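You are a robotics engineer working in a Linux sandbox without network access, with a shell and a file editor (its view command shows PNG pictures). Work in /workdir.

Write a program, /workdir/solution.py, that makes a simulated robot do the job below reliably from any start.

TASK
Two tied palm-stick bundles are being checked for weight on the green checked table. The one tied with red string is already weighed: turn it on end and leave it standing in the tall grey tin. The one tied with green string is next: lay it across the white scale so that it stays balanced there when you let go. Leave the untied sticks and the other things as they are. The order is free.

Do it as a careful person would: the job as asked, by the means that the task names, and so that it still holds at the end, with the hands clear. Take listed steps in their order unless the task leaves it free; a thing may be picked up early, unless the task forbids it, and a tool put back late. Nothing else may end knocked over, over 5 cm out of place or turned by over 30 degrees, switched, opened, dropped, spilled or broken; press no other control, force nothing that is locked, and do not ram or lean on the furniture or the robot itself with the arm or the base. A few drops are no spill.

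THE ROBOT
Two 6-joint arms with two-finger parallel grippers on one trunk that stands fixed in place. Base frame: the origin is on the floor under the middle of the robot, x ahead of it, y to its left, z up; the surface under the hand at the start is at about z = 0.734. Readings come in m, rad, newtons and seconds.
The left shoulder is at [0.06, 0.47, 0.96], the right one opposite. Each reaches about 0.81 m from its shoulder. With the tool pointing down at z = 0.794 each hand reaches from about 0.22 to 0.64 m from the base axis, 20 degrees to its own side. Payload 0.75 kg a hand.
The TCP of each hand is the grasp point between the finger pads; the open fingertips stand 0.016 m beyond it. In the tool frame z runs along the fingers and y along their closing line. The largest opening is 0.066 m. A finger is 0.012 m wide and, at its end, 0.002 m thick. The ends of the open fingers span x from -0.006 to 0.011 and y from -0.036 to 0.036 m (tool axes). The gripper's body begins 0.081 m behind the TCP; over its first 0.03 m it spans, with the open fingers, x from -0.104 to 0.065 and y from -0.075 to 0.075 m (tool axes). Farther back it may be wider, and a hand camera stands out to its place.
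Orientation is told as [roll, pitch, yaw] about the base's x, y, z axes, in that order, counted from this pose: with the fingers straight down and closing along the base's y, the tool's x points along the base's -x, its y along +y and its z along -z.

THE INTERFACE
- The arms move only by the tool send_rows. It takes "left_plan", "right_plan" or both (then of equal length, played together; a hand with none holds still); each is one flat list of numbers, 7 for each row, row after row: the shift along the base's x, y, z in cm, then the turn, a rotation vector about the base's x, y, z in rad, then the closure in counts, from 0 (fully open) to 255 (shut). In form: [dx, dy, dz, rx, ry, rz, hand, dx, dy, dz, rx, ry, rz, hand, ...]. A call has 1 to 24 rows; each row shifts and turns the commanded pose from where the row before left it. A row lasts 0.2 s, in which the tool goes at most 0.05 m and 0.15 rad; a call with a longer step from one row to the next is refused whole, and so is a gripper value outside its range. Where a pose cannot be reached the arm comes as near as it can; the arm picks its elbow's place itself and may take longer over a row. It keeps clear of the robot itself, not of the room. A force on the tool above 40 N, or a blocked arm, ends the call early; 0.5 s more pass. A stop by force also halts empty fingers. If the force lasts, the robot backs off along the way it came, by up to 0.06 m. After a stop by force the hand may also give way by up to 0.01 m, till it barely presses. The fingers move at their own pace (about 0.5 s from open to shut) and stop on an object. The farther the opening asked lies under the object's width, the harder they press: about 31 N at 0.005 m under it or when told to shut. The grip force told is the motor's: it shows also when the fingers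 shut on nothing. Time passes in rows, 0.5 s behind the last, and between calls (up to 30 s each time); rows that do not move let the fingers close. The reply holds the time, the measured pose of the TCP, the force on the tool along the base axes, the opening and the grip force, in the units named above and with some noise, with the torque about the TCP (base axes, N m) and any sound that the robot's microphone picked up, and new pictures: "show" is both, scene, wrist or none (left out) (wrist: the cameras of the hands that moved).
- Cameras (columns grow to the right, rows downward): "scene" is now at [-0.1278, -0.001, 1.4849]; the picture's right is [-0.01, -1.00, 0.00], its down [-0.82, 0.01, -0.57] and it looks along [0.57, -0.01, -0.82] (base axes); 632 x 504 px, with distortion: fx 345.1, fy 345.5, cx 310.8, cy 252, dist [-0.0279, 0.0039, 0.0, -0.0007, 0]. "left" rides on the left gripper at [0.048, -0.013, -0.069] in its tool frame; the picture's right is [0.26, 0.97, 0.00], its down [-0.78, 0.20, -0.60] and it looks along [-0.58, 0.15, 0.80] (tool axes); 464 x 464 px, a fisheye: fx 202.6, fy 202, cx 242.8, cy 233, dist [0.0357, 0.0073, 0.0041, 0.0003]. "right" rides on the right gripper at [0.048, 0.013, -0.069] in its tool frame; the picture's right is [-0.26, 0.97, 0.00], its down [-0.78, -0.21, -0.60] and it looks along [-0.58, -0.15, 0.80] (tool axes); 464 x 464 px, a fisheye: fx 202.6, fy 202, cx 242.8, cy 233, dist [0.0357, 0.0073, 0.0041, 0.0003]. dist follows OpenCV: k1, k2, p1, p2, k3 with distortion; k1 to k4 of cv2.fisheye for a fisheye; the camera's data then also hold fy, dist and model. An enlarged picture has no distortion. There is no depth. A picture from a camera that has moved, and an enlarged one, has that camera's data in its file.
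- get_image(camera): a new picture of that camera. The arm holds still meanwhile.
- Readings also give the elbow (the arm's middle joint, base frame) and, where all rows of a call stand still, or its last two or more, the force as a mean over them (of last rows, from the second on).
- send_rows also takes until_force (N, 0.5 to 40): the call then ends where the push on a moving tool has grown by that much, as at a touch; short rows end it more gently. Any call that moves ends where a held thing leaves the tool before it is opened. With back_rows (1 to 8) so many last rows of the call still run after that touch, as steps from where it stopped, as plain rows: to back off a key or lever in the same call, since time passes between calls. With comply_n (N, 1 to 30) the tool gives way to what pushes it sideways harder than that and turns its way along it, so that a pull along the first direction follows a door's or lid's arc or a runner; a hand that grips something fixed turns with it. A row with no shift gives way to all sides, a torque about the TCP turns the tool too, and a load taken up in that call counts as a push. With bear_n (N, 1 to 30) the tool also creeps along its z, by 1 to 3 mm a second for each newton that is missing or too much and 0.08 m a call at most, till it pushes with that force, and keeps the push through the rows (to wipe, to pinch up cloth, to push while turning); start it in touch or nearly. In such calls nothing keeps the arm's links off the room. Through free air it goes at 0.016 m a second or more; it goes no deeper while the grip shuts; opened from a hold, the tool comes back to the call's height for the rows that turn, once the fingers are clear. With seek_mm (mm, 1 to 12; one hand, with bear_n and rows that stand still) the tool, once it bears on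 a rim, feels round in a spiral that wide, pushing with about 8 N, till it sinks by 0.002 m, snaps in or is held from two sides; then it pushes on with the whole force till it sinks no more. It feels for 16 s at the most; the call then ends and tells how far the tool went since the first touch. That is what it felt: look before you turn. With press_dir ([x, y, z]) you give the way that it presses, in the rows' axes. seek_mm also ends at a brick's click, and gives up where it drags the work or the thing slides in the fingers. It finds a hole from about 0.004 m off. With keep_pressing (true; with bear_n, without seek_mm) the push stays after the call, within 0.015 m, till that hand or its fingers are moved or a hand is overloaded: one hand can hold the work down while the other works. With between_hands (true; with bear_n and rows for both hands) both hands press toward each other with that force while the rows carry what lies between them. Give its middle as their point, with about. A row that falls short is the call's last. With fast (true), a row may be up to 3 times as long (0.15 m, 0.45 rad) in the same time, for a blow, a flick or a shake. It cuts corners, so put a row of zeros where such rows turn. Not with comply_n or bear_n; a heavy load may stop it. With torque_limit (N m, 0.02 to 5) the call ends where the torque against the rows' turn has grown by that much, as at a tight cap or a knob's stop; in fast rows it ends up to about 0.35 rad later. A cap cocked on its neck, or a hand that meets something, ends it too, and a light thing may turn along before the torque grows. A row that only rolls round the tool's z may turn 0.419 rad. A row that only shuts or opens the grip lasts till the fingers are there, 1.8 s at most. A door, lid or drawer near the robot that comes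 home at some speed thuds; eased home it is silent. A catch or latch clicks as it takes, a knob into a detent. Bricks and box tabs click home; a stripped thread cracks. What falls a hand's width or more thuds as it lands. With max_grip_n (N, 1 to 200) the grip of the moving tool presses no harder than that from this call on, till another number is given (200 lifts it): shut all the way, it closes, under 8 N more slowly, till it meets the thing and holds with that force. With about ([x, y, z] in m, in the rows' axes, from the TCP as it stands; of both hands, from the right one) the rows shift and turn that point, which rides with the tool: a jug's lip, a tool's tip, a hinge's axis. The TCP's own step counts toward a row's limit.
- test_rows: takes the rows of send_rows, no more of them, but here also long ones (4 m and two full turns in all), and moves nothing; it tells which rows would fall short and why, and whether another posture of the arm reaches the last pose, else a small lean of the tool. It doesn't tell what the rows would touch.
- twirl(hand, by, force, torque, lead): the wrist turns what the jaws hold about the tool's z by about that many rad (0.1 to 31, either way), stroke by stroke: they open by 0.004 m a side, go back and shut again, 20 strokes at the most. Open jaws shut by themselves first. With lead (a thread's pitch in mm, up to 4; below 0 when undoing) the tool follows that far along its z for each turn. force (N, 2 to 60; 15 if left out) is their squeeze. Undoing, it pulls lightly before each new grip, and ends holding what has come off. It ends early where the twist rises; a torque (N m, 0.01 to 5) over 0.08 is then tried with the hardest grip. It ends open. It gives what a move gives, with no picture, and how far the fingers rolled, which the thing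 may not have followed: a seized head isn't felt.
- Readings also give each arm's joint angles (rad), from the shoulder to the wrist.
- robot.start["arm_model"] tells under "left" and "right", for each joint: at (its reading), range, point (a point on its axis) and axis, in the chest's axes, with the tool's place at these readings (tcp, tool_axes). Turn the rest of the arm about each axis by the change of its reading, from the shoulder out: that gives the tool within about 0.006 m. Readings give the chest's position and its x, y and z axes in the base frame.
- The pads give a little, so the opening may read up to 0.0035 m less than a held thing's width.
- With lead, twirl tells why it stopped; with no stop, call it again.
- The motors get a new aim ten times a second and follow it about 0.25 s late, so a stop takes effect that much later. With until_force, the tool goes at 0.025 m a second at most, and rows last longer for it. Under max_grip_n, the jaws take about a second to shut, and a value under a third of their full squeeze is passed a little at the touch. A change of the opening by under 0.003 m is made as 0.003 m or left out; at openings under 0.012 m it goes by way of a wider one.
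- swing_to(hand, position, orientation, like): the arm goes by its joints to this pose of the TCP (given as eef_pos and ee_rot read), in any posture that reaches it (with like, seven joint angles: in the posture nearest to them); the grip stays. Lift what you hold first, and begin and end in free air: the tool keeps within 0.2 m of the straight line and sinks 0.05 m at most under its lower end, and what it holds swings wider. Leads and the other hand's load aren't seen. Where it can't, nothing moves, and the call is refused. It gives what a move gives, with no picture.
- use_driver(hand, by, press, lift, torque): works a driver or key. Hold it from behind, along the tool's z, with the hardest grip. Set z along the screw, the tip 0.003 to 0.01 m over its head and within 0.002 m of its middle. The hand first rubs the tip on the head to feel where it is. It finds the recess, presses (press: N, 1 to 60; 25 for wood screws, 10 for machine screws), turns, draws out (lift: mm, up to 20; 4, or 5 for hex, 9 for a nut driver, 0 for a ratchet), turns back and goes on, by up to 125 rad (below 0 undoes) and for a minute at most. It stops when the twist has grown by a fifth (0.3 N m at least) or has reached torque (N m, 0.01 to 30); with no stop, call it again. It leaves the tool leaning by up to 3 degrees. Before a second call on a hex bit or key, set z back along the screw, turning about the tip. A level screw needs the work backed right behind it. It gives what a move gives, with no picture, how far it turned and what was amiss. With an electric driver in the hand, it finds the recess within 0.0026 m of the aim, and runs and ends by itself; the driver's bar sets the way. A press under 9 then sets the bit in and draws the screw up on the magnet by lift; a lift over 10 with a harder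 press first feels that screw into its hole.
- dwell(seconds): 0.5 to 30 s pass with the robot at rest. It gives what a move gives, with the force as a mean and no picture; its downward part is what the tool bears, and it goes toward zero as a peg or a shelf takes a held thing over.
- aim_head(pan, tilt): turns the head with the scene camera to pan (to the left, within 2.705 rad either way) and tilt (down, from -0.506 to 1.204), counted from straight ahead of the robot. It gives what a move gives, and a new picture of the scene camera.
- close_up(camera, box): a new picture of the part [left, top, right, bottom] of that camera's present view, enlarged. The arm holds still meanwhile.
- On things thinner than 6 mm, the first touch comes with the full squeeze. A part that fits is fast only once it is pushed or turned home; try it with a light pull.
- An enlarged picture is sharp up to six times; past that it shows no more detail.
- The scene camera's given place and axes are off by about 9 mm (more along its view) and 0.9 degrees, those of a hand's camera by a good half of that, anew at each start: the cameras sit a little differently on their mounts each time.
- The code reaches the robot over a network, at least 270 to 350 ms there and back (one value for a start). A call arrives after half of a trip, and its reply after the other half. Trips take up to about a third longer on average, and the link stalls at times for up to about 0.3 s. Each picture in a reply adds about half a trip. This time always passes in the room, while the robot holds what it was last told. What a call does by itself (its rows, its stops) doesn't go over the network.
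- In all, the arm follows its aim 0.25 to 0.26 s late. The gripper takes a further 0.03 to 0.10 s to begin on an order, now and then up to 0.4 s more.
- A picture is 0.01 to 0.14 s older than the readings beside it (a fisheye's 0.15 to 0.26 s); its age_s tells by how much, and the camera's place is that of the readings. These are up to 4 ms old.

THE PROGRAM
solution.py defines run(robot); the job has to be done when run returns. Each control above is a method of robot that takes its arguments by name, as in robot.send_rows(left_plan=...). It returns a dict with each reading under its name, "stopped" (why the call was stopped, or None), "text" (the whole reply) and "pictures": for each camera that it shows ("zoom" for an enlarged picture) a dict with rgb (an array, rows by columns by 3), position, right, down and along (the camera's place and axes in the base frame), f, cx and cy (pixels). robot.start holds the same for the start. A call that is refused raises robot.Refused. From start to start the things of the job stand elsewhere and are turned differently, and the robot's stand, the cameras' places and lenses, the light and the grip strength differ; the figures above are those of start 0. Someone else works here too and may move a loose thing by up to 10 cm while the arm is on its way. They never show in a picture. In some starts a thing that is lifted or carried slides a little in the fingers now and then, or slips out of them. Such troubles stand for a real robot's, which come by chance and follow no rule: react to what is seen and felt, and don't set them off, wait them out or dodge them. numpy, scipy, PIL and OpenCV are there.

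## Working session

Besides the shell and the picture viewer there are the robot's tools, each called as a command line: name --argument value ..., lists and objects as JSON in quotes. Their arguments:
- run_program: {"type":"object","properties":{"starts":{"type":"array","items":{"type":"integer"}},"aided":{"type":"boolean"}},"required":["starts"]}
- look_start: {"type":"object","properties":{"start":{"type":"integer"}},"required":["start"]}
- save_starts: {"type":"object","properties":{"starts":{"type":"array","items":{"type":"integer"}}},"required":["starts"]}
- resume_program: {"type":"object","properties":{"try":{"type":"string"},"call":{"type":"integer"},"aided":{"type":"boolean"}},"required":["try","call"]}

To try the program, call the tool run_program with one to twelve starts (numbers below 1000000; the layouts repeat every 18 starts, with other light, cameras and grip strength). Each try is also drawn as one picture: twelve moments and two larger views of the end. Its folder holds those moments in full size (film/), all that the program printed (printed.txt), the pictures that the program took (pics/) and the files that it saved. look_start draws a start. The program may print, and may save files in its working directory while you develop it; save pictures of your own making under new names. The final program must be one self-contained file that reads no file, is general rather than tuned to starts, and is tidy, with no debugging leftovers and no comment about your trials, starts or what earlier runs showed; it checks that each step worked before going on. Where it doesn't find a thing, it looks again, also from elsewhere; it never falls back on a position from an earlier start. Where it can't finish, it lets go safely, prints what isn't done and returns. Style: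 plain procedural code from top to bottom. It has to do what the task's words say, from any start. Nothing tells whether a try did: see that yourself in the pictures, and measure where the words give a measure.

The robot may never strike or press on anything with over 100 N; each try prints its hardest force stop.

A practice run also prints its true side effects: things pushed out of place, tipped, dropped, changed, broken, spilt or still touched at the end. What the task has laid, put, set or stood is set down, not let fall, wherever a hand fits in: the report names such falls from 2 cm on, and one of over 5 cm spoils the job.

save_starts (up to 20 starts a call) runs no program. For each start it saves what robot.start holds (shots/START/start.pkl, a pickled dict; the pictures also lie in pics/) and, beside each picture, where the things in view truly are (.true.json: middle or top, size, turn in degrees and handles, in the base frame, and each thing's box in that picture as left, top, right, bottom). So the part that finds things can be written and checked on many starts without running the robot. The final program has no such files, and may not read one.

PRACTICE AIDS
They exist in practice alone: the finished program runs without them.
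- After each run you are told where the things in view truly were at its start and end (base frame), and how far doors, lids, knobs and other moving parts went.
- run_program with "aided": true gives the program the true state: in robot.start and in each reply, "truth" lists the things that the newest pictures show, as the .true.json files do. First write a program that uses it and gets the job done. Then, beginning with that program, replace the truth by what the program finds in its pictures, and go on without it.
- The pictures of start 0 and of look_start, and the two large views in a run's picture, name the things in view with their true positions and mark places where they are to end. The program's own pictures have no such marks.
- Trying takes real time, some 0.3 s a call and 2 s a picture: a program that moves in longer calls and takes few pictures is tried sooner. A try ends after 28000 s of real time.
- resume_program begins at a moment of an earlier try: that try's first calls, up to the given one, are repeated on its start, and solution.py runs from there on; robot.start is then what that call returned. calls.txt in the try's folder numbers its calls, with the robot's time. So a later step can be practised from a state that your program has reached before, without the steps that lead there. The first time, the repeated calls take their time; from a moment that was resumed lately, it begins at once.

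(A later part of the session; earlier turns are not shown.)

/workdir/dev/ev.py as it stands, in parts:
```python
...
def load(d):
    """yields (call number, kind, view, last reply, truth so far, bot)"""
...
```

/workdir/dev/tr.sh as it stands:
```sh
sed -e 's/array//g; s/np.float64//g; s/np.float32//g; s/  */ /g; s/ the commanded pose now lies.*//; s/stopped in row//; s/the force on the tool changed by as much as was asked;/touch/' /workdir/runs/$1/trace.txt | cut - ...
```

```bash
cd /workdir; python3 dev/t14.py 014; for s in 21 22 23 26 27 31 32 33 34 35; do echo == $s; grep -c . runs/014_start$s/trace.txt; grep -E "STOPPED|^#[0-9]+ (lay|stand|balance)" runs/014_start$s/trace.txt | cut -c1-150; done
```

```text
/014_start21 s 0.271 pitch 2.9 yaw 0.7 END tilt 107 [-0.048 -0.005  0.144] 
   depth 0.016 lean 10 rim x -10.5 (y at centre   7.0) tin tilt 1 | up [0. 0.] hand-tin [-30.   6. 245.] true c-tin [-49.   7. 226.] tin ([0.508, -0.32], -90.0)
   depth 0.094 lean 11 rim x -21.2 (y at centre   5.0) tin tilt 1 | up [ 2.3 -3.5] hand-tin [-33.   5. 168.] true c-tin [-49.   5. 147.] tin ([0.508, -0.32], -90.0)
   depth 0.128 lean 14 rim x -32.3 (y at centre  -3.0) tin tilt 1 | up [ 3.3 -4. ] hand-tin [-50.  -4. 136.] true c-tin [-60.  -3. 113.] tin ([0.508, -0.32], -90.0)
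   depth 0.190 lean 13 rim x -31.3 (y at centre  -5.0) tin tilt 1 | up final hand-tin [-40.  -7.  76.] true c-tin [-43.  -5.  51.] tin ([0.508, -0.32], -90.0)
/014_start22 s 0.249 pitch 17.8 yaw 1.4 END tilt 100 [-0.041  0.     0.15 ] 
   depth 0.018 lean  8 rim x  -0.1 (y at centre  31.0) tin tilt 0 | up [0. 0.] hand-tin [-28.   7. 221.] true c-tin [-31.  31. 226.] tin ([0.664, -0.153], -66.0)
   depth 0.100 lean  7 rim x -17.7 (y at centre  26.0) tin tilt 0 | up [ 2.5 -7. ] hand-tin [-35.  11. 140.] true c-tin [-35.  26. 144.] tin ([0.664, -0.153], -66.0)
   depth 0.133 lean  9 rim x -30.2 (y at centre   0.0) tin tilt 0 | up [ 2.4 -6. ] hand-tin [-49. -11. 105.] true c-tin [-47.   0. 111.] tin ([0.664, -0.153], -66.0)
   depth 0.188 lean  8 rim x -27.6 (y at centre   2.0) tin tilt 0 | up final hand-tin [-37. -10.  49.] true c-tin [-35.   2.  55.] tin ([0.664, -0.153], -66.0)
/014_start23 s 0.259 pitch 0.3 yaw -0.1 END tilt 109 [-0.047  0.01   0.143] 
   depth 0.029 lean  3 rim x -14.0 (y at centre  -5.0) tin tilt 0 | up [0. 0.] hand-tin [-29.   1. 220.] true c-tin [-25.  -5. 215.] tin ([0.542, -0.221], 78.0)
   depth 0.107 lean  3 rim x -16.0 (y at centre  -8.0) tin tilt 0 | up [0.6 2.1] hand-tin [-27.  -2. 142.] true c-tin [-23.  -8. 137.] tin ([0.542, -0.221], 78.0)
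   depth 0.138 lean 10 rim x -24.1 (y at centre  -3.0) tin tilt 0 | up [0.1 2. ] hand-tin [-45.   0. 102.] true c-tin [-42.  -3. 104.] tin ([0.542, -0.221], 78.0)
   depth 0.187 lean 10 rim x -27.5 (y at centre   1.0) tin tilt 0 | up final hand-tin [-39.   1.  52.] true c-tin [-37.   1.  55.] tin ([0.542, -0.221], 78.0)
/014_start26 s 0.271 pitch 3.8 yaw -0.3 END tilt 109 [-0.047  0.012  0.143] 
   depth 0.041 lean  5 rim x  -9.6 (y at centre  -4.0) tin tilt 0 | up [0. 0.] hand-tin [-29.  -2. 225.] true c-tin [-26.  -4. 202.] tin ([0.583, -0.23], 151.0)
   depth 0.099 lean  7 rim x  -9.3 (y at centre   0.0) tin tilt 0 | up [-1.4  1. ] hand-tin [-27.  -1. 164.] true c-tin [-26.   0. 144.] tin ([0.583, -0.23], 151.0)
   depth 0.140 lean 14 rim x -30.4 (y at centre   4.0) tin tilt 0 | up [-1.3  0.7] hand-tin [-54.   3. 119.] true c-tin [-54.   4. 100.] tin ([0.583, -0.23], 151.0)
   depth 0.189 lean 15 rim x -32.1 (y at centre   5.0) tin tilt 0 | up final hand-tin [-48.   3.  72.] true c-tin [-45.   5.  51.] tin ([0.583, -0.23], 151.0)
/014_start27 s 0.254 pitch -1.2 yaw -0.2 END tilt 101 [-0.041  0.007  0.149] 
   depth 0.028 lean  3 rim x  -7.0 (y at centre  -5.0) tin tilt 0 | up [0. 0.] hand-tin [-29.  -4. 218.] true c-tin [-18.  -5. 215.] tin ([0.503, -0.287], -13.0)
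   depth 0.113 lean  2 rim x -12.6 (y at centre  -9.0) tin tilt 0 | up [-1.4  2.5] hand-tin [-26.  -8. 129.] true c-tin [-17.  -9. 129.] tin ([0.503, -0.287], -13.0)
   depth 0.147 lean 10 rim x -22.7 (y at centre   2.0) tin tilt 0 | up [-1.6  2.7] hand-tin [-45.   1.  92.] true c-tin [-39.   2.  95.] tin ([0.503, -0.287], -13.0)
   depth 0.186 lean 10 rim x -27.6 (y at centre   4.0) tin tilt 0 | up final hand-tin [-38.   4.  51.] true c-tin [-37.   4.  55.] tin ([0.503, -0.287], -13.0)
/014_start31 s 0.275 pitch 3.1 yaw -0.9 END tilt 109 [-0.048  0.006  0.143] 
   depth 0.027 lean  5 rim x  -7.9 (y at centre  -3.0) tin tilt 0 | up [0. 0.] hand-tin [-31.  -3. 245.] true c-tin [-26.  -3. 217.] tin ([0.548, -0.252], -70.0)
   depth 0.111 lean  5 rim x -13.0 (y at centre  -1.0) tin tilt 0 | up [-2.   0.2] hand-tin [-26.  -1. 159.] true c-tin [-24.  -1. 132.] tin ([0.548, -0.252], -70.0)
   depth 0.143 lean 14 rim x -30.8 (y at centre   0.0) tin tilt 0 | up [-1.6  0.4] hand-tin [-58.  -2. 123.] true c-tin [-54.   0.  98.] tin ([0.548, -0.252], -70.0)
   depth 0.188 lean 15 rim x -30.7 (y at centre   3.0) tin tilt 0 | up final hand-tin [-48.   3.  78.] true c-tin [-44.   3.  52.] tin ([0.548, -0.252], -70.0)
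/014_start32 s 0.267 pitch 2.9 yaw 0.1 END tilt 103 [-0.043  0.002  0.148] 
   depth 0.029 lean  6 rim x  -7.5 (y at centre  -1.0) tin tilt 0 | up [0. 0.] hand-tin [-30.   1. 232.] true c-tin [-29.  -1. 214.] tin ([0.516, -0.222], -58.0)
   depth 0.111 lean  6 rim x -14.7 (y at centre  -4.0) tin tilt 0 | up [0.3 1.6] hand-tin [-28.  -3. 151.] true c-tin [-28.  -4. 133.] tin ([0.516, -0.222], -58.0)
   depth 0.141 lean 13 rim x -23.0 (y at centre   0.0) tin tilt 0 | up [-0.1  0.9] hand-tin [-46.   1. 117.] true c-tin [-45.   0. 100.] tin ([0.516, -0.222], -58.0)
   depth 0.188 lean 13 rim x -31.3 (y at centre   2.0) tin tilt 0 | up final hand-tin [-41.   2.  68.] true c-tin [-43.   2.  53.] tin ([0.516, -0.222], -58.0)
/014_start33 s 0.264 pitch 0.8 yaw 0.3 END tilt 99 [-0.037 -0.009  0.149] 
   depth 0.029 lean  4 rim x -17.3 (y at centre  -8.0) tin tilt 1 | up [0. 0.] hand-tin [-33.  -1. 221.] true c-tin [-32.  -8. 213.] tin ([0.59, -0.316], 66.0)
   depth 0.102 lean  4 rim x -15.2 (y at centre  -7.0) tin tilt 1 | up [0.8 0.8] hand-tin [-27.  -0. 149.] true c-tin [-25.  -7. 141.] tin ([0.59, -0.316], 66.0)
   depth 0.142 lean  9 rim x -29.0 (y at centre  -7.0) tin tilt 1 | up [ 0.7 -0. ] hand-tin [-48.  -0. 109.] true c-tin [-45.  -7. 101.] tin ([0.59, -0.316], 66.0)
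   depth 0.189 lean  8 rim x -28.2 (y at centre  -7.0) tin tilt 1 | up final hand-tin [-35.  -4.  60.] true c-tin [-36.  -7.  55.] tin ([0.59, -0.316], 66.0)
/014_start34 s 0.261 pitch 3.1 yaw -0.3 END tilt 109 [-0.045  0.013  0.143] 
   depth 0.041 lean  5 rim x  -6.7 (y at centre   9.0) tin tilt 0 | up [0. 0.] hand-tin [-30.   4. 218.] true c-tin [-24.   9. 202.] tin ([0.679, -0.257], 67.0)
   depth 0.115 lean  4 rim x -14.3 (y at centre   4.0) tin tilt 0 | up [-0.5 -0.3] hand-tin [-28.   1. 142.] true c-tin [-23.   4. 127.] tin ([0.679, -0.257], 67.0)
   depth 0.147 lean 12 rim x -22.7 (y at centre  -3.0) tin tilt 0 | up [-1.4  0.9] hand-tin [-45.  -7. 103.] true c-tin [-42.  -3.  95.] tin ([0.679, -0.257], 67.0)
   depth 0.187 lean 13 rim x -29.2 (y at centre   7.0) tin tilt 0 | up final hand-tin [-44.   4.  61.] true c-tin [-41.   7.  53.] tin ([0.679, -0.257], 67.0)
/014_start35 s 0.263 pitch 4.5 yaw -0.9 END tilt 109 [-0.048  0.005  0.143] 
   depth 0.039 lean  6 rim x  -8.6 (y at centre   2.0) tin tilt 0 | up [0. 0.] hand-tin [-29.   0. 223.] true c-tin [-29.   2. 205.] tin ([0.533, -0.232], 85.0)
   depth 0.113 lean  7 rim x -13.0 (y at centre   0.0) tin tilt 0 | up [-0.5  0.3] hand-tin [-28.  -1. 148.] true c-tin [-28.   0. 130.] tin ([0.533, -0.232], 85.0)
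   depth 0.147 lean 13 rim x -28.5 (y at centre   1.0) tin tilt 0 | up [-0.4  0.6] hand-tin [-50.  -2. 112.] true c-tin [-49.   1.  94.] tin ([0.533, -0.232], 85.0)
   depth 0.188 lean 14 rim x -30.7 (y at centre   5.0) tin tilt 0 | up final hand-tin [-43.   3.  68.] true c-tin [-43.   5.  52.] tin ([0.533, -0.232], 85.0)
== 21
196
#8 lay red right [0.251  0.358  0.0315] [-0.04  0.    0.  ] 0.031497987561606246
#22 lay red right [0.2496 0.4495 0.0461] [-0.0406 -0.0005  0.0001] 0.046055524249796836
#52 stand [0.2544 0.0186 0.009 ]
#66 stand [0.2525 0.0744 0.0369]
   #79 STOPPED stopped in row 5 (right hand): the held thing left the tool; the commanded pose is now the measured one
#88 stand [0.2521 0.0856 0.0456]
#130 balance [ 0.0047  0.2114 -0.001 ]
#130 lay green left [ 0.244   0.4887 -0.0852] [-0.0075  0.009  -0.0096] -0.5759586531580818
#162 balance [-0.006   0.0189  0.017 ]
#162 balance [-0.006   0.0189  0.017 ]
== 22
151
#8 lay red left [ 0.237   0.4887 -0.1745] [-0.0526 -0.0139  0.0238] -0.17453292519943295
#38 stand [0.2453 0.2568 0.2368]
#52 stand [0.2376 0.2793 0.2618]
#89 balance [-0.0011  0.2132 -0.001 ]
#89 lay green left [ 0.2522  0.2528 -0.0249] [-0.002   0.0016 -0.0015] -0.1681956681097268
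#120 balance [-0.0129  0.0053  0.017 ]
#120 balance [-0.0129  0.0053  0.017 ]
== 23
137
#8 lay red right [0.2413 0.4887 0.1167] [-0.0428 -0.0027  0.0022] 0.11665747573166237
#35 stand [0.254  0.0294 0.0135]
#74 balance [ 0.0033  0.2189 -0.001 ]
#74 lay green left [ 0.2482  0.4341 -0.0755] [-0.0047  0.0053 -0.0014] -0.5106534314602347
#109 balance [-0.0157 -0.003   0.017 ]
#109 balance [-0.0157 -0.003   0.017 ]
== 26
163
#8 lay red right [0.237  0.4887 0.1745] [-0.0447 -0.0049  0.0066] 0.17453292519943295
#35 stand [0.2523 0.0795 0.0384]
#48 stand [0.2503 0.1378 0.0651]
#86 balance [ 0.0103  0.2123 -0.001 ]
#86 lay green left [ 0.2481  0.4424 -0.0741] [-0.0048  0.0052 -0.0017] -0.5012191370356369
#99 balance [ 0.0105  0.21   -0.001 ]
#99 lay green left [ 0.2497  0.3807 -0.0635] [-0.0037  0.0043 -0.0023] -0.4289924519475903
#130 balance [-0.0129  0.0044  0.017 ]
#130 balance [-0.0129  0.0044  0.017 ]
== 27
148
#8 lay red right [0.2501 0.4216 0.0372] [-0.04  0.    0.  ] 0.0371781407276201
#37 stand [0.255 0.    0.   ]
#74 balance [ 0.0046  0.2169 -0.001 ]
#74 lay green left [ 0.237   0.4887 -0.0852] [-0.019   0.0245 -0.0396] -0.5759586531581287
#87 balance [ 0.004   0.2167 -0.001 ]
#87 lay green left [ 0.2465  0.4715 -0.0852] [-0.0059  0.007  -0.0041] -0.5759586531581277
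#119 balance [-0.0071  0.0073  0.017 ]
#119 balance [-0.0071  0.0073  0.017 ]
== 31
165
#8 lay red right [0.2377 0.4887 0.1495] [-0.0438 -0.0037  0.0041] 0.14945664073655449
#36 stand [0.2524 0.0762 0.0371]
#49 stand [0.2502 0.14   0.0669]
#88 balance [-0.002   0.2147 -0.001 ]
#88 lay green left [ 0.2473  0.4685 -0.0791] [-0.0054  0.0056 -0.0011] -0.5348127268662701
#101 balance [-0.0012  0.2149 -0.001 ]
#101 lay green left [ 0.2487  0.4133 -0.0731] [-0.0044  0.005  -0.0016] -0.49440508178224574
#134 balance [-0.0001  0.0035  0.017 ]
#134 balance [-0.0001  0.0035  0.017 ]
== 32
142
#8 lay red right [0.2394 0.4887 0.1364] [-0.0432 -0.003   0.0028] 0.13638796137136827
#36 stand [0.2524 0.0761 0.0393]
   #52 STOPPED stopped in row 2 (right hand): the force on the tool passed its limit at 40 N (the readings are from after the stop); the commanded pos
#78 balance [ 0.0036  0.2177 -0.001 ]
#78 lay green left [ 0.2483  0.4335 -0.0725] [-0.0046  0.005  -0.0019] -0.49041971301098103
#111 balance [-0.0071  0.0043  0.017 ]
#111 balance [-0.0071  0.0043  0.017 ]
== 33
133
#8 lay red right [0.25   0.427  0.0384] [-0.04  0.    0.  ] 0.038399597209895074
#35 stand [0.255 0.    0.   ]
#72 balance [-0.0225  0.1702 -0.001 ]
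#72 lay green left [ 0.237   0.4887 -0.0852] [-0.0124  0.0161 -0.0296] -0.5759586531581287
#104 balance [-0.0102  0.0175  0.017 ]
#104 balance [-0.0102  0.0175  0.017 ]
== 34
165
#8 lay red right [0.2462 0.4887 0.0807] [-0.0421 -0.0021  0.0013] 0.080727765822515
#21 lay red right [0.2415 0.4887 0.1225] [-0.0428 -0.0027  0.0022] 0.12247044735611827
#49 stand [0.2526 0.0705 0.0339]
#87 balance [ 0.009   0.2112 -0.001 ]
#87 lay green left [ 0.2482  0.4341 -0.0755] [-0.0047  0.0053 -0.0014] -0.5106341796717627
#101 balance [ 0.0084  0.2119 -0.001 ]
#101 lay green left [ 0.25    0.366  -0.0599] [-0.0035  0.004  -0.0024] -0.40490974298171123
#132 balance [-0.0168  0.0029  0.017 ]
#132 balance [-0.0168  0.0029  0.017 ]
== 35
148
#8 lay red right [0.237  0.4887 0.1745] [-0.0451 -0.0051  0.0075] 0.17453292519943295
#36 stand [0.2531 0.0555 0.0267]
#50 stand [0.2513 0.1092 0.0525]
#88 balance [-0.0007  0.2186 -0.001 ]
#88 lay green left [ 0.2479  0.4468 -0.0765] [-0.0049  0.0054 -0.0014] -0.516810597482467
#118 balance [-0.0012  0.0007  0.017 ]
#118 balance [-0.0012  0.0007  0.017 ]
```

```bash
cd /workdir; sh dev/tr.sh 014_start21 150 | sed -n 50,125p; echo; sh dev/tr.sh 014_start32 190 | sed -n 48,75p
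```

```text
 #47 right t 82.4 to [ 0.466 -0.096 0.819] err [-3 -3 -4] F [ -3 -3 -10] w 0.066 q [ 0.86 0.68 1.45 -0.45 0.76 -1.99]
 #48 right t 84.4 to [ 0.401 -0.096 0.98 ] err [8 7 2] F [ 1 -1 -8] w 0.066 q [ 0.96 0.38 1.37 -0.38 1.15 -2.06]
 #49 right t 86.5 to [ 0.24 -0.089 1.1 ] err [0 7 7] [-0.2 -0.8 0.3] F [ 1 0 -9] w 0.066 q [ 1.33 0.14 1.31 -0.43 1.57 -1.84]
 #50 right t 88.8 to [ 0.24 -0.33 1.1 ] err [-1 -2 19] [ 2.1 -0.8 -0. ] F [ 4 8 10] w 0.066 q [ 0.96 -0.64 2. -0.35 1.49 -2.19]
#52 survey head s(([ 0.508, -0.09 , 0.758]), 0) t[ 0.5003 -0.3064 0.9294] r(([ 0.234, -0.079, 0.775]), -2) g(([0.279, 0.077, 0.757]), 9) sFalse [1.1 0
#52 stand [0.2544 0.0186 0.009 ]
 #53 right t 93.9 to [ 0.24 -0.086 1.1 ] err [-1 -8 -1] [-0.2 -0.4 -0.6] F [ -8 -16 -12] w 0.066 q [ 1.14 0.21 1.18 -0.02 1.75 -1.97]
 #54 right t 96.0 to [ 0.405 -0.086 0.985] err [-4 2 -2] [-0.2 0.6 0.1] F [-17 -19 -6] w 0.066 q [ 0.85 0.57 0.99 -0. 1.57 -2.27]
#55 sight (([ 0.494, -0.066, 0.775]), (-0.3))
#55 drift [0.006 0.02 0. ] 0.59
 #56 right t 98.1 to [ 0.45 -0.066 0.885] err [-1 -1 0] [-0.1 0.7 -0.1] F [-20 -20 -2] w 0.066 q [ 0.8 0.82 0.87 -0. 1.44 -2.33]
#57 sight (([ 0.5 , -0.077, 0.775]), (-0.8))
#57 drift [0.011 0.009 0. ] 0.586
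 #59 right t 101.5 to [ 0.432 -0.067 0.93 ] err [ 3 0 -21] F [19 21 0] w 0.066 q [ 0.82 0.78 0.86 -0. 1.51 -2.31]
 #60 right t 102.8 to [ 0.432 -0.067 0.93 ] err [-2 -1 -4] F [ -1 -2 -10] w 0.066 q [ 0.83 0.77 0.82 -0. 1.57 -2.31]
 #61 right t 104.0 to [ 0.412 -0.067 0.98 ] err [ 3 2 -1] F [ -1 -3 -10] w 0.066 q [ 0.85 0.74 0.7 -0. 1.72 -2.28]
 #62 right t 106.1 to [ 0.24 -0.065 1.1 ] err [ 2 8 10] [-0.2 -1. 0.1] F [ 0 -2 -11] w 0.066 q [ 1.16 0.4 0.84 -0.01 1.92 -1.98]
 #63 right t 108.4 to [ 0.24 -0.33 1.1 ] err [-4 -1 20] [ 2. -0.3 1.4] F [ 4 7 11] w 0.066 q [ 0.96 -0.65 2. -0.34 1.5 -2.22]
 #64 right t 109.4 to [ 0.24 -0.33 1.1 ] err [-2 -6 5] [ 0.9 -0.8 -0.3] F [ 1 -1 8] w 0.066 q [ 0.96 -0.66 2.06 -0.36 1.47 -2.18]
#66 survey head s(([ 0.52 , -0.082, 0.758]), 0) t[ 0.5111 -0.2977 0.9293] r(([ 0.245, -0.07 , 0.775]), -2) g(([0.29 , 0.085, 0.757]), 9) sFalse [1.11 
#66 stand [0.2525 0.0744 0.0369]
 #67 right t 114.9 to [ 0.24 -0.079 1.1 ] err [ 1 -1 -7] [-1. -0.4 0.1] F [ -7 -18 -12] w 0.066 q [ 1.17 0.22 1.17 -0.07 1.7 -1.96]
 #68 right t 117.0 to [ 0.413 -0.079 0.986] err [-3 1 -1] [-0.5 0.8 0. ] F [-17 -18 -6] w 0.066 q [ 0.85 0.58 0.98 -0.03 1.53 -2.26]
#69 sight (([ 0.493, -0.066, 0.775]), (-0.2))
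#69 drift [-0.004 0.011 0. ] 0.577
 #70 right t 119.0 to [ 0.449 -0.068 0.886] err [0 1 2] [ 0.3 0.1 -0.2] F [-13 -14 1] w 0.066 q [ 0.81 0.76 0.99 -0.03 1.32 -2.32]
#71 sight (([ 0.496, -0.078, 0.775]), (-0.8))
#71 drift [-0.001 -0.001 0. ] 0.571
 #72 right t 120.9 to [ 0.478 -0.079 0.821] err [0 0 0] [0.4 0.1 0.5] F [-12 -11 3] w 0.066 q [ 0.76 0.87 0.99 -0.02 1.2 -2.37]
#73 sight (([ 0.498, -0.086, 0.775]), (-1.1))
#73 drift [ 0.001 -0.009 0. ] 0.567
 #75 right t 124.1 to [ 0.498 -0.086 0.788] err [ 0 1 12] F [-24 -20 2] w 0.066 q [ 0.73 0.95 0.91 -0.02 1.19 -2.4 ]
 #76 right t 125.4 to [ 0.498 -0.086 0.788] err [3 2 6] F [5 6 5] w 0.066 q [ 0.73 0.96 0.91 -0.02 1.17 -2.4 ]
 #77 right t 128.8 to [ 0.498 -0.086 0.776] err [ 3 -1 12] F [-4 -5 7] w 0.066 q [ 0.72 0.97 0.92 -0.02 1.16 -2.4 ]
#78 gripped 0.044 [0.2578 0.0008 0.0088]
 TRUE red-tied stick bundle [0.487, -0.097, 0.778] -93.0 28 [0.735, 0.821]
 #79 STOPPED  5 (right hand): the held thing left the tool; the commanded pose is now the measured one
 #79 right t 132.9 to [ 0.483 -0.085 0.896] err [ -2 -4 -59] F [-10 -10 -2] w 0.0 q [ 0.74 0.87 0.94 -0.02 1.29 -2.38]
#80 held 0.0 None
 TRUE red-tied stick bundle [0.483, -0.081, 0.774] -93.0 0 [0.754, 0.794]
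 TRUE tall stick tin [0.508, -0.32, 0.836] -90.0 1 [0.74, 0.932]
 #82 right t 136.6 to [ 0.464 -0.09 0.882] err [ 1 0 -15] F [22 21 -2] w 0.0656 q [ 0.76 0.8 0.98 -0.03 1.34 -2.36]
 #83 right t 138.2 to [ 0.425 -0.09 0.98 ] err [ 0 3 -2] F [ -2 -3 -10] w 0.0656 q [ 0.82 0.64 0.89 -0.03 1.6 -2.31]
 #84 right t 140.3 to [ 0.24 -0.087 1.1 ] err [4 5 8] [-0.2 -1.1 -0. ] F [ 1 2 -7] w 0.0656 q [ 1.15 0.27 1.05 -0.05 1.82 -1.99]
 #85 right t 142.6 to [ 0.24 -0.33 1.1 ] err [-2 -1 20] [ 2.1 -0.5 1.1] F [ 4 9 10] w 0.0656 q [ 0.96 -0.65 2. -0.34 1.49 -2.22]
 #86 right t 143.7 to [ 0.24 -0.33 1.1 ] err [ 0 -5 5] [ 1. -0.8 -0.2] F [ 0 -1 8] w 0.0656 q [ 0.96 -0.65 2.05 -0.36 1.46 -2.19]
#88 survey head s(([ 0.52 , -0.09 , 0.758]), 0) t[ 0.5119 -0.3063 0.9295] r(([ 0.244, -0.059, 0.775]), -3) g(([0.292, 0.075, 0.757]), 10) sFalse [1.07
#88 stand [0.2521 0.0856 0.0456]
 #89 right t 149.1 to [ 0.24 -0.074 1.1 ] err [ 1 -3 -7] [-1.2 0. 0.6] F [ -6 -18 -12] w 0.0656 q [ 1.17 0.23 1.16 -0.07 1.7 -1.94]
 #90 right t 151.2 to [ 0.412 -0.074 0.987] err [-5 2 -4] [-0.4 0.5 -0.3] F [-16 -18 -6] w 0.0656 q [ 0.87 0.57 1. -0.04 1.5 -2.21]
#91 sight (([ 0.489, -0.05 , 0.775]), (-0.4))
#91 drift [-0.007 0.022 0. ] 0.582
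 #92 right t 153.3 to [ 0.445 -0.052 0.887] err [ 0 -1 -1] [-0. 0.3 -0.2] F [-19 -19 -2] w 0.0656 q [ 0.84 0.78 0.94 -0.03 1.33 -2.29]
#93 sight (([ 0.493, -0.061, 0.775]), (-1.3))
#93 drift [-0.003 0.012 0. ] 0.578
 #94 right t 155.2 to [ 0.475 -0.063 0.822] err [ 0 -2 2] [0.1 0.1 0.6] F [-19 -19 2] w 0.0656 q [ 0.78 0.9 0.94 -0.03 1.22 -2.34]
#95 sight (([ 0.497, -0.068, 0.775]), (-1.4))
#95 drift [0.001 0.004 0. ] 0.575
 #97 right t 158.6 to [ 0.497 -0.068 0.789] err [-2 2 7] F [-24 -22 3] w 0.0656 q [ 0.76 0.99 0.85 -0.03 1.2 -2.37]
 #98 right t 159.7 to [ 0.497 -0.068 0.789] err [ 0 -1 2] F [-19 -18 6] w 0.066 q [ 0.75 1. 0.84 -0.03 1.2 -2.37]
 #99 right t 163.0 to [ 0.497 -0.068 0.777] err [ 4 1 -1] F [-8 -8 10] w 0.0652 q [ 0.75 1.03 0.84 -0.03 1.15 -2.37]
 #100 right t 166.3 to [ 0.497 -0.068 0.777] err [ 4 1 -1] F [0 1 8] w 0.0652 q [ 0.75 1.03 0.84 -0.03 1.15 -2.37]
#101 gripped 0.0532 [0.2554 0.0016 0.0016]
 TRUE red-tied stick bundle [0.484, -0.073, 0.774] -93.0 1 [0.754, 0.795]
 #102 right t 170.1 to [ 0.48 -0.066 0.875] err [ -4 -5 -36] F [ -1 -2 -10] w 0.0532 q [ 0.77 0.91 0.86 -0.02 1.32 -2.35]
 #103 right t 171.6 to [ 0.48 -0.066 0.875] err [ 2 3 15] F [ 5 4 -2] w 0.0532 q [ 0.77 0.89 0.72 -0.02 1.46 -2.35]
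 #104 right t 172.7 to [ 0.48 -0.066 0.875] err [-1 0 -9] F [27 27 -2] w 0.0532 q [ 0.77 0.9 0.78 -0.02 1.4 -2.35]
#105 held 0.59 s 0.260 pitch 2.9 yaw 0.7
 TRUE red-tied stick bundle [0.463, -0.074, 0.864] -93.0 3 [0.843, 0.884]
 TRUE tall stick tin [0.508, -0.32, 0.836] -90.0 1 [0.74, 0.932]
 #106 right t 175.0 to [ 0.42 -0.069 0.975] err [ 6 3 -2] F [ 3 3 -9] w 0.0532 q [ 0.84 0.68 0.84 -0.03 1.57 -2.28]
 #107 right t 178.5 to [ 0.424 -0.231 1.257] err [ 4 14 15] [-2.1 -0. 2.8] F [ 9 16 4] w 0.0532 q [ 1.03 -0.05 1.7 -1.76 1.26 -1.46]
 #108 right t 179.6 to [ 0.424 -0.231 1.257] err [0 0 2] [-0.6 -0.7 0.2] F [10 16 3] w 0.0532 q [ 1.03 -0.06 1.76 -1.78 1.32 -1.39]
#109 held 0.76 s 0.272 pitch 2.8 yaw 0.6
 TRUE red-tied stick bundle [0.434, -0.235, 1.249] -107.0 100 [1.006, 1.492]
 TRUE tall stick tin [0.508, -0.32, 0.836] -90.0 1 [0.74, 0.932]

#43 sight (([ 0.49 , -0.055, 0.775]), (0.9))
#43 drift [0.012 0.002 0. ] 0.581
 #44 right t 80.2 to [ 0.49 -0.055 0.788] err [ 2 1 -1] F [-24 -23 3] w 0.066 q [ 0.77 1.06 0.73 -0.03 1.26 -2.38]
 #45 right t 83.5 to [ 0.49 -0.055 0.776] err [ 4 2 -1] F [-13 -11 9] w 0.066 q [ 0.77 1.09 0.73 -0.03 1.24 -2.38]
 #46 right t 86.8 to [ 0.49 -0.055 0.776] err [ 4 2 -1] F [4 3 9] w 0.066 q [ 0.77 1.09 0.73 -0.03 1.24 -2.38]
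#47 gripped 0.0529 [0.2574 0.0007 0.0012]
 TRUE red-tied stick bundle [0.478, -0.055, 0.774] -90.0 0 [0.754, 0.794]
 #48 right t 90.7 to [ 0.475 -0.055 0.875] err [ 0 -7 -36] F [ 0 -2 -11] w 0.0529 q [ 0.78 0.96 0.76 -0.02 1.39 -2.37]
 #49 right t 91.9 to [ 0.475 -0.055 0.875] err [ 2 3 17] F [-13 -14 -8] w 0.0529 q [ 0.8 0.96 0.59 -0.02 1.54 -2.37]
 #50 right t 93.2 to [ 0.475 -0.055 0.875] err [ -1 1 -10] F [25 27 -2] w 0.0529 q [ 0.8 0.96 0.68 -0.02 1.47 -2.37]
#51 held 0.73 s 0.266 pitch 1.5 yaw -0.1
 TRUE red-tied stick bundle [0.457, -0.055, 0.862] -90.0 2 [0.842, 0.883]
 TRUE tall stick tin [0.516, -0.222, 0.835] -58.0 0 [0.74, 0.93]
 #52 STOPPED  2 (right hand): the force on the tool passed its limit at 40 N (the readings are from after the stop); the commanded pose is now the measured one
 #52 right t 95.1 to [ 0.415 -0.057 0.975] err [ 55 1 -104] F [-23 -24 -4] w 0.0529 q [ 0.8 0.94 0.7 -0.02 1.48 -2.36]
 #53 right t 98.4 to [ 0.42 -0.15 1.267] err [ 10 11 -16] [-2.5 1.2 1.5] F [ 9 19 3] w 0.0529 q [ 1.13 0.2 1.43 -1.7 1.37 -1.52]
 #54 right t 99.5 to [ 0.42 -0.15 1.267] err [ 4 1 -3] [-1.1 -0.3 -0.4] F [ 2 1 -8] w 0.0529 q [ 1.14 0.18 1.42 -1.72 1.41 -1.51]
#55 held 0.82 s 0.268 pitch 2.4 yaw -0.0
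 TRUE red-tied stick bundle [0.428, -0.152, 1.247] -108.0 95 [1.004, 1.49]
 TRUE tall stick tin [0.516, -0.222, 0.835] -58.0 0 [0.74, 0.93]
#55 tin [ 0.5111 -0.2232 0.9309] 0.99
 #56 right t 102.0 to [ 0.472 -0.223 1.256] err [-2 1 9] [ 1.5 0.1 -0.1] F [ 9 16 4] w 0.0529 q [ 0.94 0.04 1.59 -1.74 1.23 -1.4 ]
 #57 right t 103.3 to [ 0.472 -0.223 1.256] err [ 0 -2 -1] [-0. -0.3 0.2] F [10 15 1] w 0.0529 q [ 0.93 0.04 1.64 -1.77 1.21 -1.37]
 #58 right t 104.6 to [ 0.472 -0.223 1.226] err [-3 -5 11] [ 1. -0.4 -0.3] F [7 6 4] w 0.0529 q [ 0.93 0.04 1.7 -1.78 1.24 -1.3 ]
 #59 right t 105.6 to [ 0.472 -0.223 1.226] err [-4 -5 5] [ 1. -0.6 0. ] F [0 2 5] w 0.0529 q [ 0.93 0.04 1.72 -1.8 1.24 -1.27]
 #60 right t 106.7 to [ 0.472 -0.223 1.226] err [ 1 0 -6] [-0.4 0. 0. ] F [ -6 -11 -3] w 0.0529 q [ 0.93 0.07 1.72 -1.8 1.24 -1.27]
#61 held 0.86 s 0.267 pitch 2.9 yaw 0.1
 TRUE red-tied stick bundle [0.478, -0.224, 1.202] -107.0 96 [0.959, 1.446]
```

```bash
cd /workdir; for d in runs/01[0-4]*; do echo -n "$(basename $d): "; grep -A1 gripped $d/trace.txt | grep -v '^--' | sed -e 's/TRUE.*\] \(-\?[0-9.]*\) \([0-9]*\) \[.*/tilt \2;/; s/gripped//; s/  */ /g' | tr '\n' ' '; echo; done
```

```text
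010_start10: #32 0.0528 [0.2507 0.0039 0.001 ]  tilt 0; #57 0.0538 [ 0.2586 0.0008 -0.0004]  tilt 1; #109 0.0507 [0.2387 0.0002 0.0051]  tilt 1; #153 0.0528 [0.2515 0.0052 0.0003]  tilt 1; 
010_start12: #35 0.0517 [0.2451 0.0002 0.003 ]  tilt 1; #61 0.0507 [0.2531 0.0038 0.0004]  tilt 0; #96 0.0507 [0.2404 0.0005 0.0055]  tilt 1; 
010_start2: #33 0.0521 [0.2554 0.0018 0.0012]  tilt 0; #60 0.0512 [ 0.2557 0.0002 -0.0003]  tilt 1; #94 0.0505 [0.2392 0.0009 0.0055]  tilt 0; #123 0.0512 [0.2544 0.0016 0.0004]  tilt 1; 
010_start4: #36 0.0503 [0.2429 0.0005 0.0046]  tilt 1; #78 0.0515 [ 0.2455 -0.0007 0.0073]  tilt 1; 
010_start6: #33 0.0521 [0.2402 0.0009 0.0055]  tilt 0; #72 0.055 [0.2557 0.0024 0.0035]  tilt 1; #124 0.0517 [0.2427 0.0005 0.0055]  tilt 1; 
010_start7: #18 0.0513 [0.2415 0.0005 0.0045]  tilt 1; #43 0.0513 [0.2558 0.0005 0.0001]  tilt 1; #78 0.0502 [ 0.2397 -0.0002 0.0046]  tilt 0; 
011_start4: 
012_start7: 
013_start0: #18 0.0511 [0.2397 0.0008 0.0043]  tilt 1; #58 0.0529 [0.2561 0.0013 0.002 ]  tilt 0; #95 0.0525 [ 0.2477 -0.0019 0.0027]  tilt 0; 
013_start11: #18 0.0514 [0.2426 0.0016 0.0047]  tilt 0; #61 0.0526 [0.2552 0.0013 0.0016]  tilt 1; #101 0.0514 [ 0.2502 -0.0011 0.0024]  tilt 0; 
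013_start2: #32 0.0521 [0.2542 0.0021 0.0011]  tilt 0; #58 0.0515 [ 0.257 0.0015 -0.0002]  tilt 1; #95 0.0495 [ 0.2419 -0.002 0.0024]  tilt 0; 
013_start4: #18 0.0502 [ 0.2397 -0.0005 0.0053]  tilt 1; #59 0.0512 [ 0.2417 -0.0001 0.0078]  tilt 0; #93 0.0508 [0.2428 0.0002 0.0066]  tilt 0; #129 0.051 [ 0.2547 -0.0027 0.0008]  tilt 1; 
014_start21: #35 0.052 [0.2514 0.002 0.0014]  tilt 0; #78 0.044 [0.2578 0.0008 0.0088]  tilt 28; #101 0.0532 [0.2554 0.0016 0.0016]  tilt 1; #142 0.051 [ 0.2427 -0.0021 0.0029]  tilt 0; 
014_start22: #19 0.05 [0.2404 0.0002 0.005 ]  tilt 1; #63 0.0508 [ 0.2386 -0.0013 0.0076]  tilt 0; #100 0.0511 [ 0.2554 -0.0005 0.0007]  tilt 1; 
014_start23: #19 0.0522 [ 0.2448 -0.0009 0.0037]  tilt 1; #46 0.0525 [0.2588 0.0012 0.0005]  tilt 1; #89 0.0507 [ 0.252 -0.0005 0.0024]  tilt 0; 
014_start26: #19 0.0516 [ 0.2406 -0.001 0.0056]  tilt 0; #59 0.054 [0.2547 0.0009 0.0021]  tilt 0; #110 0.0509 [ 0.2527 -0.0003 0.0018]  tilt 1; 
014_start27: #21 0.0522 [0.2489 0.0028 0.0009]  tilt 1; #49 0.0521 [ 0.2548 0.003 -0.0002]  tilt 1; #99 0.0515 [ 0.2455 -0.0014 0.003 ]  tilt 0; 
014_start31: #19 0.0514 [ 0.2417 -0.0016 0.0048]  tilt 0; #60 0.055 [0.2566 0.0011 0.002 ]  tilt 1; #114 0.0505 [0.249 0.0031 0.0024]  tilt 0; 
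014_start32: #19 0.0513 [0.2401 0.0018 0.0036]  tilt 1; #47 0.0529 [0.2574 0.0007 0.0012]  tilt 0; #91 0.0511 [ 0.2511 -0.0002 0.0022]  tilt 0; 
014_start33: #19 0.0524 [0.2545 0.0016 0.0008]  tilt 0; #46 0.0521 [ 0.2586 0.0026 -0.0002]  tilt 1; #84 0.0496 [ 0.2368 -0.0008 0.0023]  tilt 0; 
014_start34: #32 0.0517 [0.2443 0.0021 0.0039]  tilt 0; #61 0.0524 [0.2539 0.0003 0.0013]  tilt 0; #112 0.0505 [ 0.2545 -0.0029 0.0021]  tilt 1; 
014_start35: #19 0.0511 [0.2399 0.0016 0.005 ]  tilt 0; #61 0.0531 [0.2551 0.0006 0.0018]  tilt 1; #100 0.0508 [ 0.2466 -0.0016 0.0024]  tilt 0; 
```

```bash
cd /workdir; ls runs/014_start21 runs/014_start21/film; ls runs/014_start21/pics | head -80 | tr '\n' ' '; cat dev/vw.py; grep -c "" runs/014_start21/calls.txt; sed -n 70,82p runs/014_start21/calls.txt | cut -c1-250
```

```text
runs/014_start21:
calls.txt
film
film.png
log.pkl
pics
printed.txt
solution.py
trace.txt

runs/014_start21/film:
00_0s.png
01_23s.png
02_39s.png
03_62s.png
04_81s.png
05_101s.png
06_117s.png
07_145s.png
08_172s.png
09_214s.png
10_240s.png
11_271s.png
000_left.json 000_left.png 000_right.json 000_right.png 000_scene.json 000_scene.png 009_scene.json 009_scene.png 010_zoom.json 010_zoom.png 014_right.json 014_right.png 016_right.json 016_right.png 026_scene.json 026_scene.png 027_zoom.json 027_zoom.png 031_right.json 031_right.png 033_right.json 033_right.png 035_right.json 035_right.png 064_scene.json 064_scene.png 065_zoom.json 065_zoom.png 069_right.json 069_right.png 071_right.json 071_right.png 081_scene.json 081_scene.png 082_zoom.json 082_zoom.png 086_right.json 086_right.png 088_right.json 088_right.png 090_right.json 090_right.png 099_right.json 099_right.png 107_scene.json 107_scene.png 108_zoom.json 108_zoom.png 111_right.json 111_right.png 114_right.json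 114_right.png 116_right.json 116_right.png 128_right.json 128_right.png 132_right.json 132_right.png 137_right.json 137_right.png 139_right.json 139_right.png 141_right.json 141_right.png 143_right.json 143_right.png 151_right.json 151_right.png 155_scene.json 155_scene.png 156_zoom.json 156_zoom.png 159_left.json 159_left.png 161_left.json 161_left.png 163_left.json 163_left.png 173_scene.json 173_scene.png from ev import *
# python3 vw.py RUN COLS SCALE n1 n2 ...   (my call numbers); draws the noted poses
d=runs(sys.argv[1])[0]; want=[int(a) for a in sys.argv[4:]]; k=float(sys.argv[3])
L=pickle.load(open(d+'/log.pkl','rb')); N={}; n=0
for name,kw,r in L:
    if name=='note': N.setdefault(n,[]).append(kw)
    elif name!='start': n+=1
tiles=[]
for n,kind,v,T,bot in load(d):
    if n in want:
        im=canvas(v,k)
        for kw in N.get(n,[]):
            draw_bundle(im,v,kw.get('pose'),k); draw_tin(im,v,kw.get('tin'),k); draw_scale(im,v,kw.get('scale'),k)
        tiles.append(label(im,'%d %s'%(n,kind)))
sheet(tiles,int(sys.argv[2]))
162
70 119.0 s send_rows
71 119.4 s get_image
72 120.9 s send_rows
73 121.3 s get_image
74 122.6 s send_rows
75 124.1 s send_rows
76 125.4 s send_rows
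77 128.8 s send_rows
78 130.6 s send_rows
79 132.9 s send_rows
80 133.3 s get_image
81 135.0 s send_rows
82 136.6 s send_rows
```

```bash
cd /workdir/dev; python3 vw.py 014_start21 4 0.9 69 71 73 80 91 93 95 105; python3 - <<'E'
import pickle,numpy as np
np.set_printoptions(precision=4,suppress=True,linewidth=200)
L=pickle.load(open('/workdir/runs/014_start21/log.pkl','rb'));n=0
for name,kw,r in L:
    if name in('note','start'): continue
    n+=1
    if 69<=n<=80 or 91<=n<=101:
        t=[x for x in r.get('truth',[]) or [] if x['name'].startswith('red')]
        print(n,name,np.round(r['right_eef_pos'],4),np.round(r['right_ee_rot'],3),r['right_grip_width'],np.round(r['right_ft_force']),t and (t[0]['centre'],t[0]['yaw'],t[0]['tilt']))
E
```

```text
Traceback (most recent call last):
  File "<stdin>", line 9, in <module>
KeyError: 'right_eef_pos'
```

View /tmp/a.png

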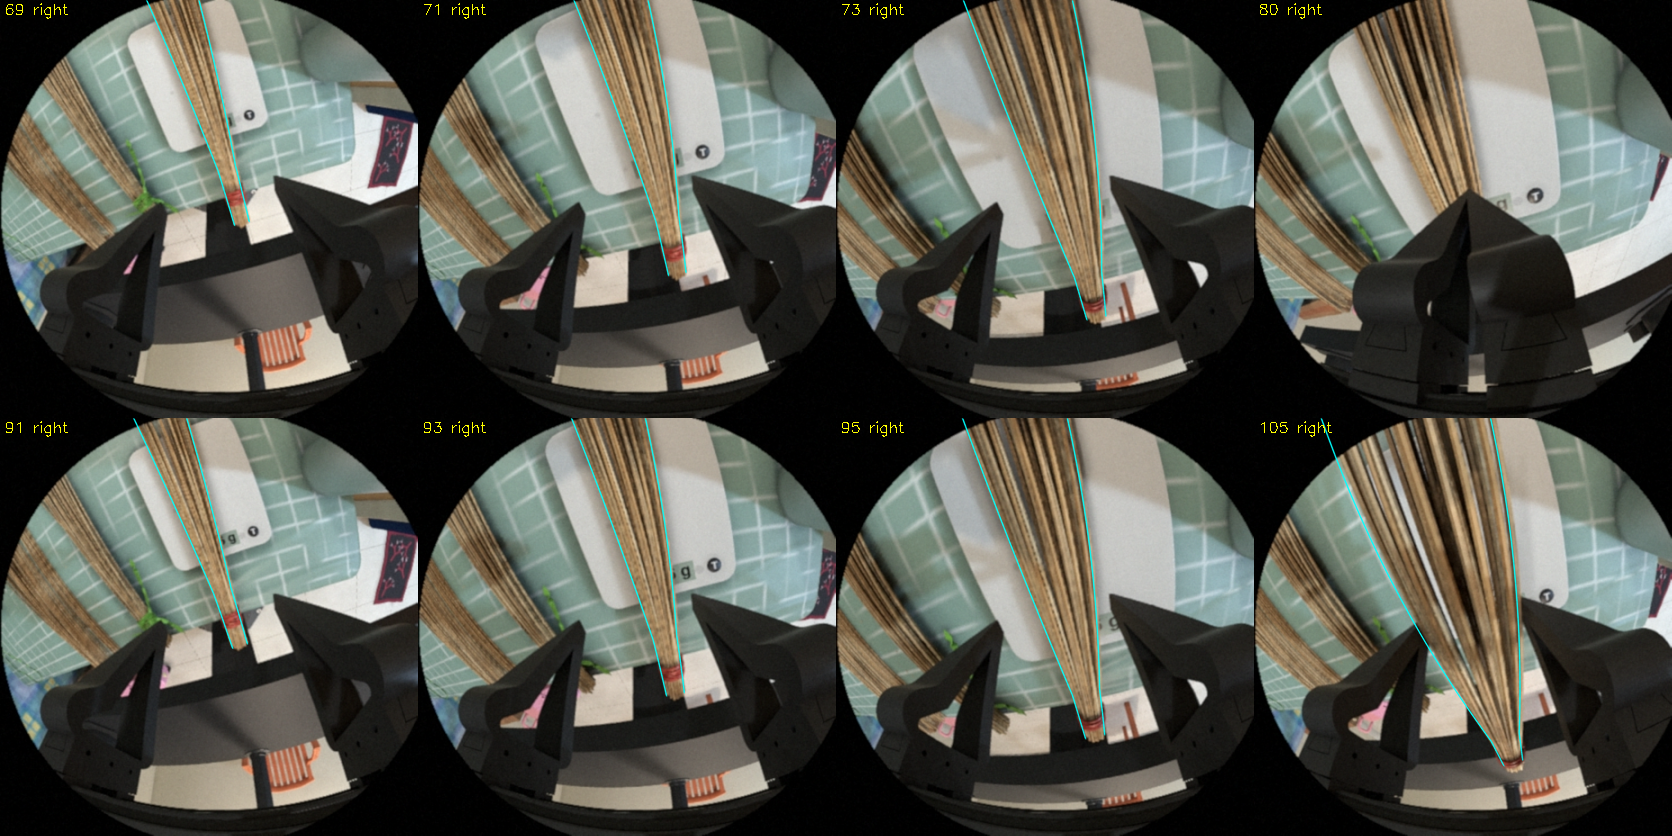

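```bash
cd /workdir/dev; python3 - <<'E'
import pickle,numpy as np
np.set_printoptions(precision=4,suppress=True,linewidth=200)
L=pickle.load(open('/workdir/runs/014_start21/log.pkl','rb'));n=0
for name,kw,r in L:
    if name in('note','start'): continue
    n+=1
    if 69<=n<=80 or 91<=n<=101:
        t=[x for x in r.get('truth',[]) or [] if x['name'].startswith('red')]
        if 'right_eef_pos' in r: print(n,name,np.round(r['right_eef_pos'],4),np.round(r['right_ee_rot'],3),r['right_grip_width'],np.round(r['right_ft_force']),t and (t[0]['centre'],t[0]['yaw'],t[0]['tilt']), r['text'][:0])
        else: print(n,name,t and (t[0]['centre'],t[0]['yaw'],t[0]['tilt']))
        if n in (77,79,99): print(r['text'][:900])
E
cat /workdir/runs/014_start21/printed.txt | tail -20
```

```text
69 get_image ([0.486, -0.098, 0.774], -92.0, 0)
70 send_rows [ 0.4496 -0.0669  0.8881] [-0.042  0.072  3.131] 0.066 [-13. -14.   1.] ([0.486, -0.098, 0.774], -92.0, 0) 
71 get_image ([0.486, -0.098, 0.774], -92.0, 0)
72 send_rows [ 0.478  -0.0797  0.8214] [-0.044  0.073  3.133] 0.066 [-12. -11.   3.] ([0.486, -0.098, 0.774], -92.0, 0) 
73 get_image ([0.486, -0.098, 0.774], -92.0, 0)
74 send_rows [ 0.4764 -0.0891  0.8061] [-0.03   0.058  3.133] 0.066 [18. 16. -3.] ([0.486, -0.098, 0.774], -92.0, 0) 
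75 send_rows [ 0.4982 -0.0848  0.8005] [-0.044  0.081  3.133] 0.066 [-24. -20.   2.] ([0.486, -0.098, 0.774], -92.0, 0) 
76 send_rows [ 0.5008 -0.0835  0.7941] [-0.049  0.085  3.131] 0.066 [5. 6. 5.] ([0.486, -0.098, 0.774], -92.0, 0) 
77 send_rows [ 0.5014 -0.0862  0.7885] [-0.045  0.085  3.129] 0.066 [-4. -5.  7.] ([0.486, -0.101, 0.776], -92.0, 16) 
clock: 128.8
left_eef_pos: [0.2456, 0.3837, 1.106]
left_ee_rot: [0.012, 0.405, 3.137]
left_ft_force: [-0.5, -0.2, -0.1]
left_mean force: [0.37, -0.4, -0.02]
left_moment: [-0.01, -0.01, 0.0]
left_grip_width: 0.066
left_gripper_force: 0.2
left_joint angles: [0.661, -0.735, 0.0, 2.08, -0.234, 1.463, -2.503]
left_elbow: [-0.064, 0.5669, 1.223]
right_eef_pos: [0.5014, -0.0862, 0.7885]
right_ee_rot: [-0.045, 0.085, 3.129]
right_ft_force: [-4.5, -5.2, 7.3]
right_mean force: [3.73, 3.26, 7.5]
right_moment: [-0.26, 0.29, -0.05]
right_grip_width: 0.066
right_gripper_force: 0.1
right_joint angles: [0.723, 0.97, 0.0, 0.916, -0.024, 1.161, -2.4]
right_elbow: [0.271, -0.284, 1.08]
right joints allow a turn about the tool's z of: [5.411, -0.524]
chest position: [0.0001, -0.0, 0.96]
chest axes: [[1.0, 0.0, 0.0], [0.0, 1.0, 0.0], [0.0, 0.0, 1.0]]
head pan, tilt: [0.0, 0.85]
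78 send_rows [ 0.5034 -0.0849  0.796 ] [-0.051  0.094  3.135] 0.044 [ 6.  6. 15.] ([0.487, -0.097, 0.778], -93.0, 28) 
79 send_rows [ 0.4816 -0.0893  0.8373] [-0.014  0.047  3.129] 0.0 [-10. -10.  -2.] ([0.483, -0.081, 0.774], -93.0, 0) 
clock: 132.9
left_eef_pos: [0.2456, 0.3837, 1.106]
left_ee_rot: [0.012, 0.405, 3.137]
left_ft_force: [0.4, 0.5, 0.5]
left_moment: [0.02, -0.03, -0.01]
left_grip_width: 0.066
left_gripper_force: 0.0
left_joint angles: [0.661, -0.735, 0.0, 2.08, -0.234, 1.463, -2.503]
left_elbow: [-0.064, 0.5673, 1.2221]
right_eef_pos: [0.4816, -0.0893, 0.8373]
right_ee_rot: [-0.014, 0.047, 3.129]
right_ft_force: [-9.7, -9.6, -1.9]
right_moment: [0.29, -0.29, 0.0]
right_grip_width: 0.0
right_gripper_force: 25.6
right_joint angles: [0.742, 0.871, 0.0, 0.939, -0.023, 1.288, -2.384]
right_elbow: [0.2569, -0.2891, 1.1079]
right joints allow a turn about the tool's z of: [5.411, -0.524]
chest position: [0.0001, -0.0, 0.96]
chest axes: [[1.0, 0.0, 0.0], [0.0, 1.0, 0.0], [0.0, 0.0, 1.0]]
head pan, tilt: [0.0, 0.85]
stopped in row 5 (right hand): the held thing left the tool; the commanded pose is now the measured
80 get_image ([0.483, -0.081, 0.774], -93.0, 0)
91 get_image ([0.483, -0.081, 0.774], -93.0, 0)
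92 send_rows [ 0.4451 -0.0529  0.8859] [-0.045  0.08   3.126] 0.0656 [-19. -19.  -2.] ([0.483, -0.081, 0.774], -93.0, 0) 
93 get_image ([0.483, -0.081, 0.774], -93.0, 0)
94 send_rows [ 0.475  -0.0647  0.8238] [-0.047  0.084  3.126] 0.0656 [-19. -19.   2.] ([0.483, -0.081, 0.774], -93.0, 0) 
95 get_image ([0.483, -0.081, 0.774], -93.0, 0)
96 send_rows [ 0.4771 -0.068   0.817 ] [-0.049  0.086  3.124] 0.0656 [12. 13.  2.] ([0.483, -0.081, 0.774], -93.0, 0) 
97 send_rows [ 0.4954 -0.0663  0.7952] [-0.054  0.09   3.126] 0.0656 [-24. -22.   3.] ([0.483, -0.081, 0.774], -93.0, 0) 
98 send_rows [ 0.4973 -0.069   0.7903] [-0.051  0.087  3.123] 0.066 [-19. -18.   6.] ([0.483, -0.083, 0.776], -93.0, 11) 
99 send_rows [ 0.5009 -0.067   0.7751] [-0.063  0.098  3.124] 0.0652 [-8. -8. 10.] ([0.484, -0.079, 0.774], -93.0, 0) 
clock: 163.0
left_eef_pos: [0.2455, 0.3837, 1.106]
left_ee_rot: [0.014, 0.405, 3.137]
left_ft_force: [-1.0, -0.4, -0.4]
left_mean force: [-0.17, -0.24, -0.05]
left_moment: [-0.02, 0.01, 0.01]
left_grip_width: 0.066
left_gripper_force: 0.0
left_joint angles: [0.661, -0.735, 0.0, 2.08, -0.234, 1.463, -2.503]
left_elbow: [-0.064, 0.5673, 1.2221]
right_eef_pos: [0.5009, -0.067, 0.7751]
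right_ee_rot: [-0.063, 0.098, 3.124]
right_ft_force: [-8.0, -7.5, 9.9]
right_mean force: [-6.87, -6.75, 6.82]
right_moment: [-0.26, 0.34, 0.07]
right_grip_width: 0.0652
right_gripper_force: 0.1
right_joint angles: [0.749, 1.033, 0.0, 0.841, -0.026, 1.154, -2.37]
right_elbow: [0.271, -0.274, 1.0629]
right joints allow a turn about the tool's z of: [5.411, -0.698]
chest position: [-0.0, -0.0, 0.96]
chest axes: [[1.0, 0.0, 0.0002], [0.0, 1.0, 0.0], [-0.0002, 0.0, 1.0]]
head pan, tilt: [0.0, 0.85]
100 send_rows [ 0.501  -0.0669  0.7751] [-0.063  0.098  3.126] 0.0652 [0. 1. 8.] ([0.484, -0.079, 0.774], -93.0, 0) 
101 send_rows [ 0.5003 -0.0665  0.7751] [-0.063  0.096  3.122] 0.0532 [-21. -19.   5.] ([0.484, -0.073, 0.774], -93.0, 1) 
```

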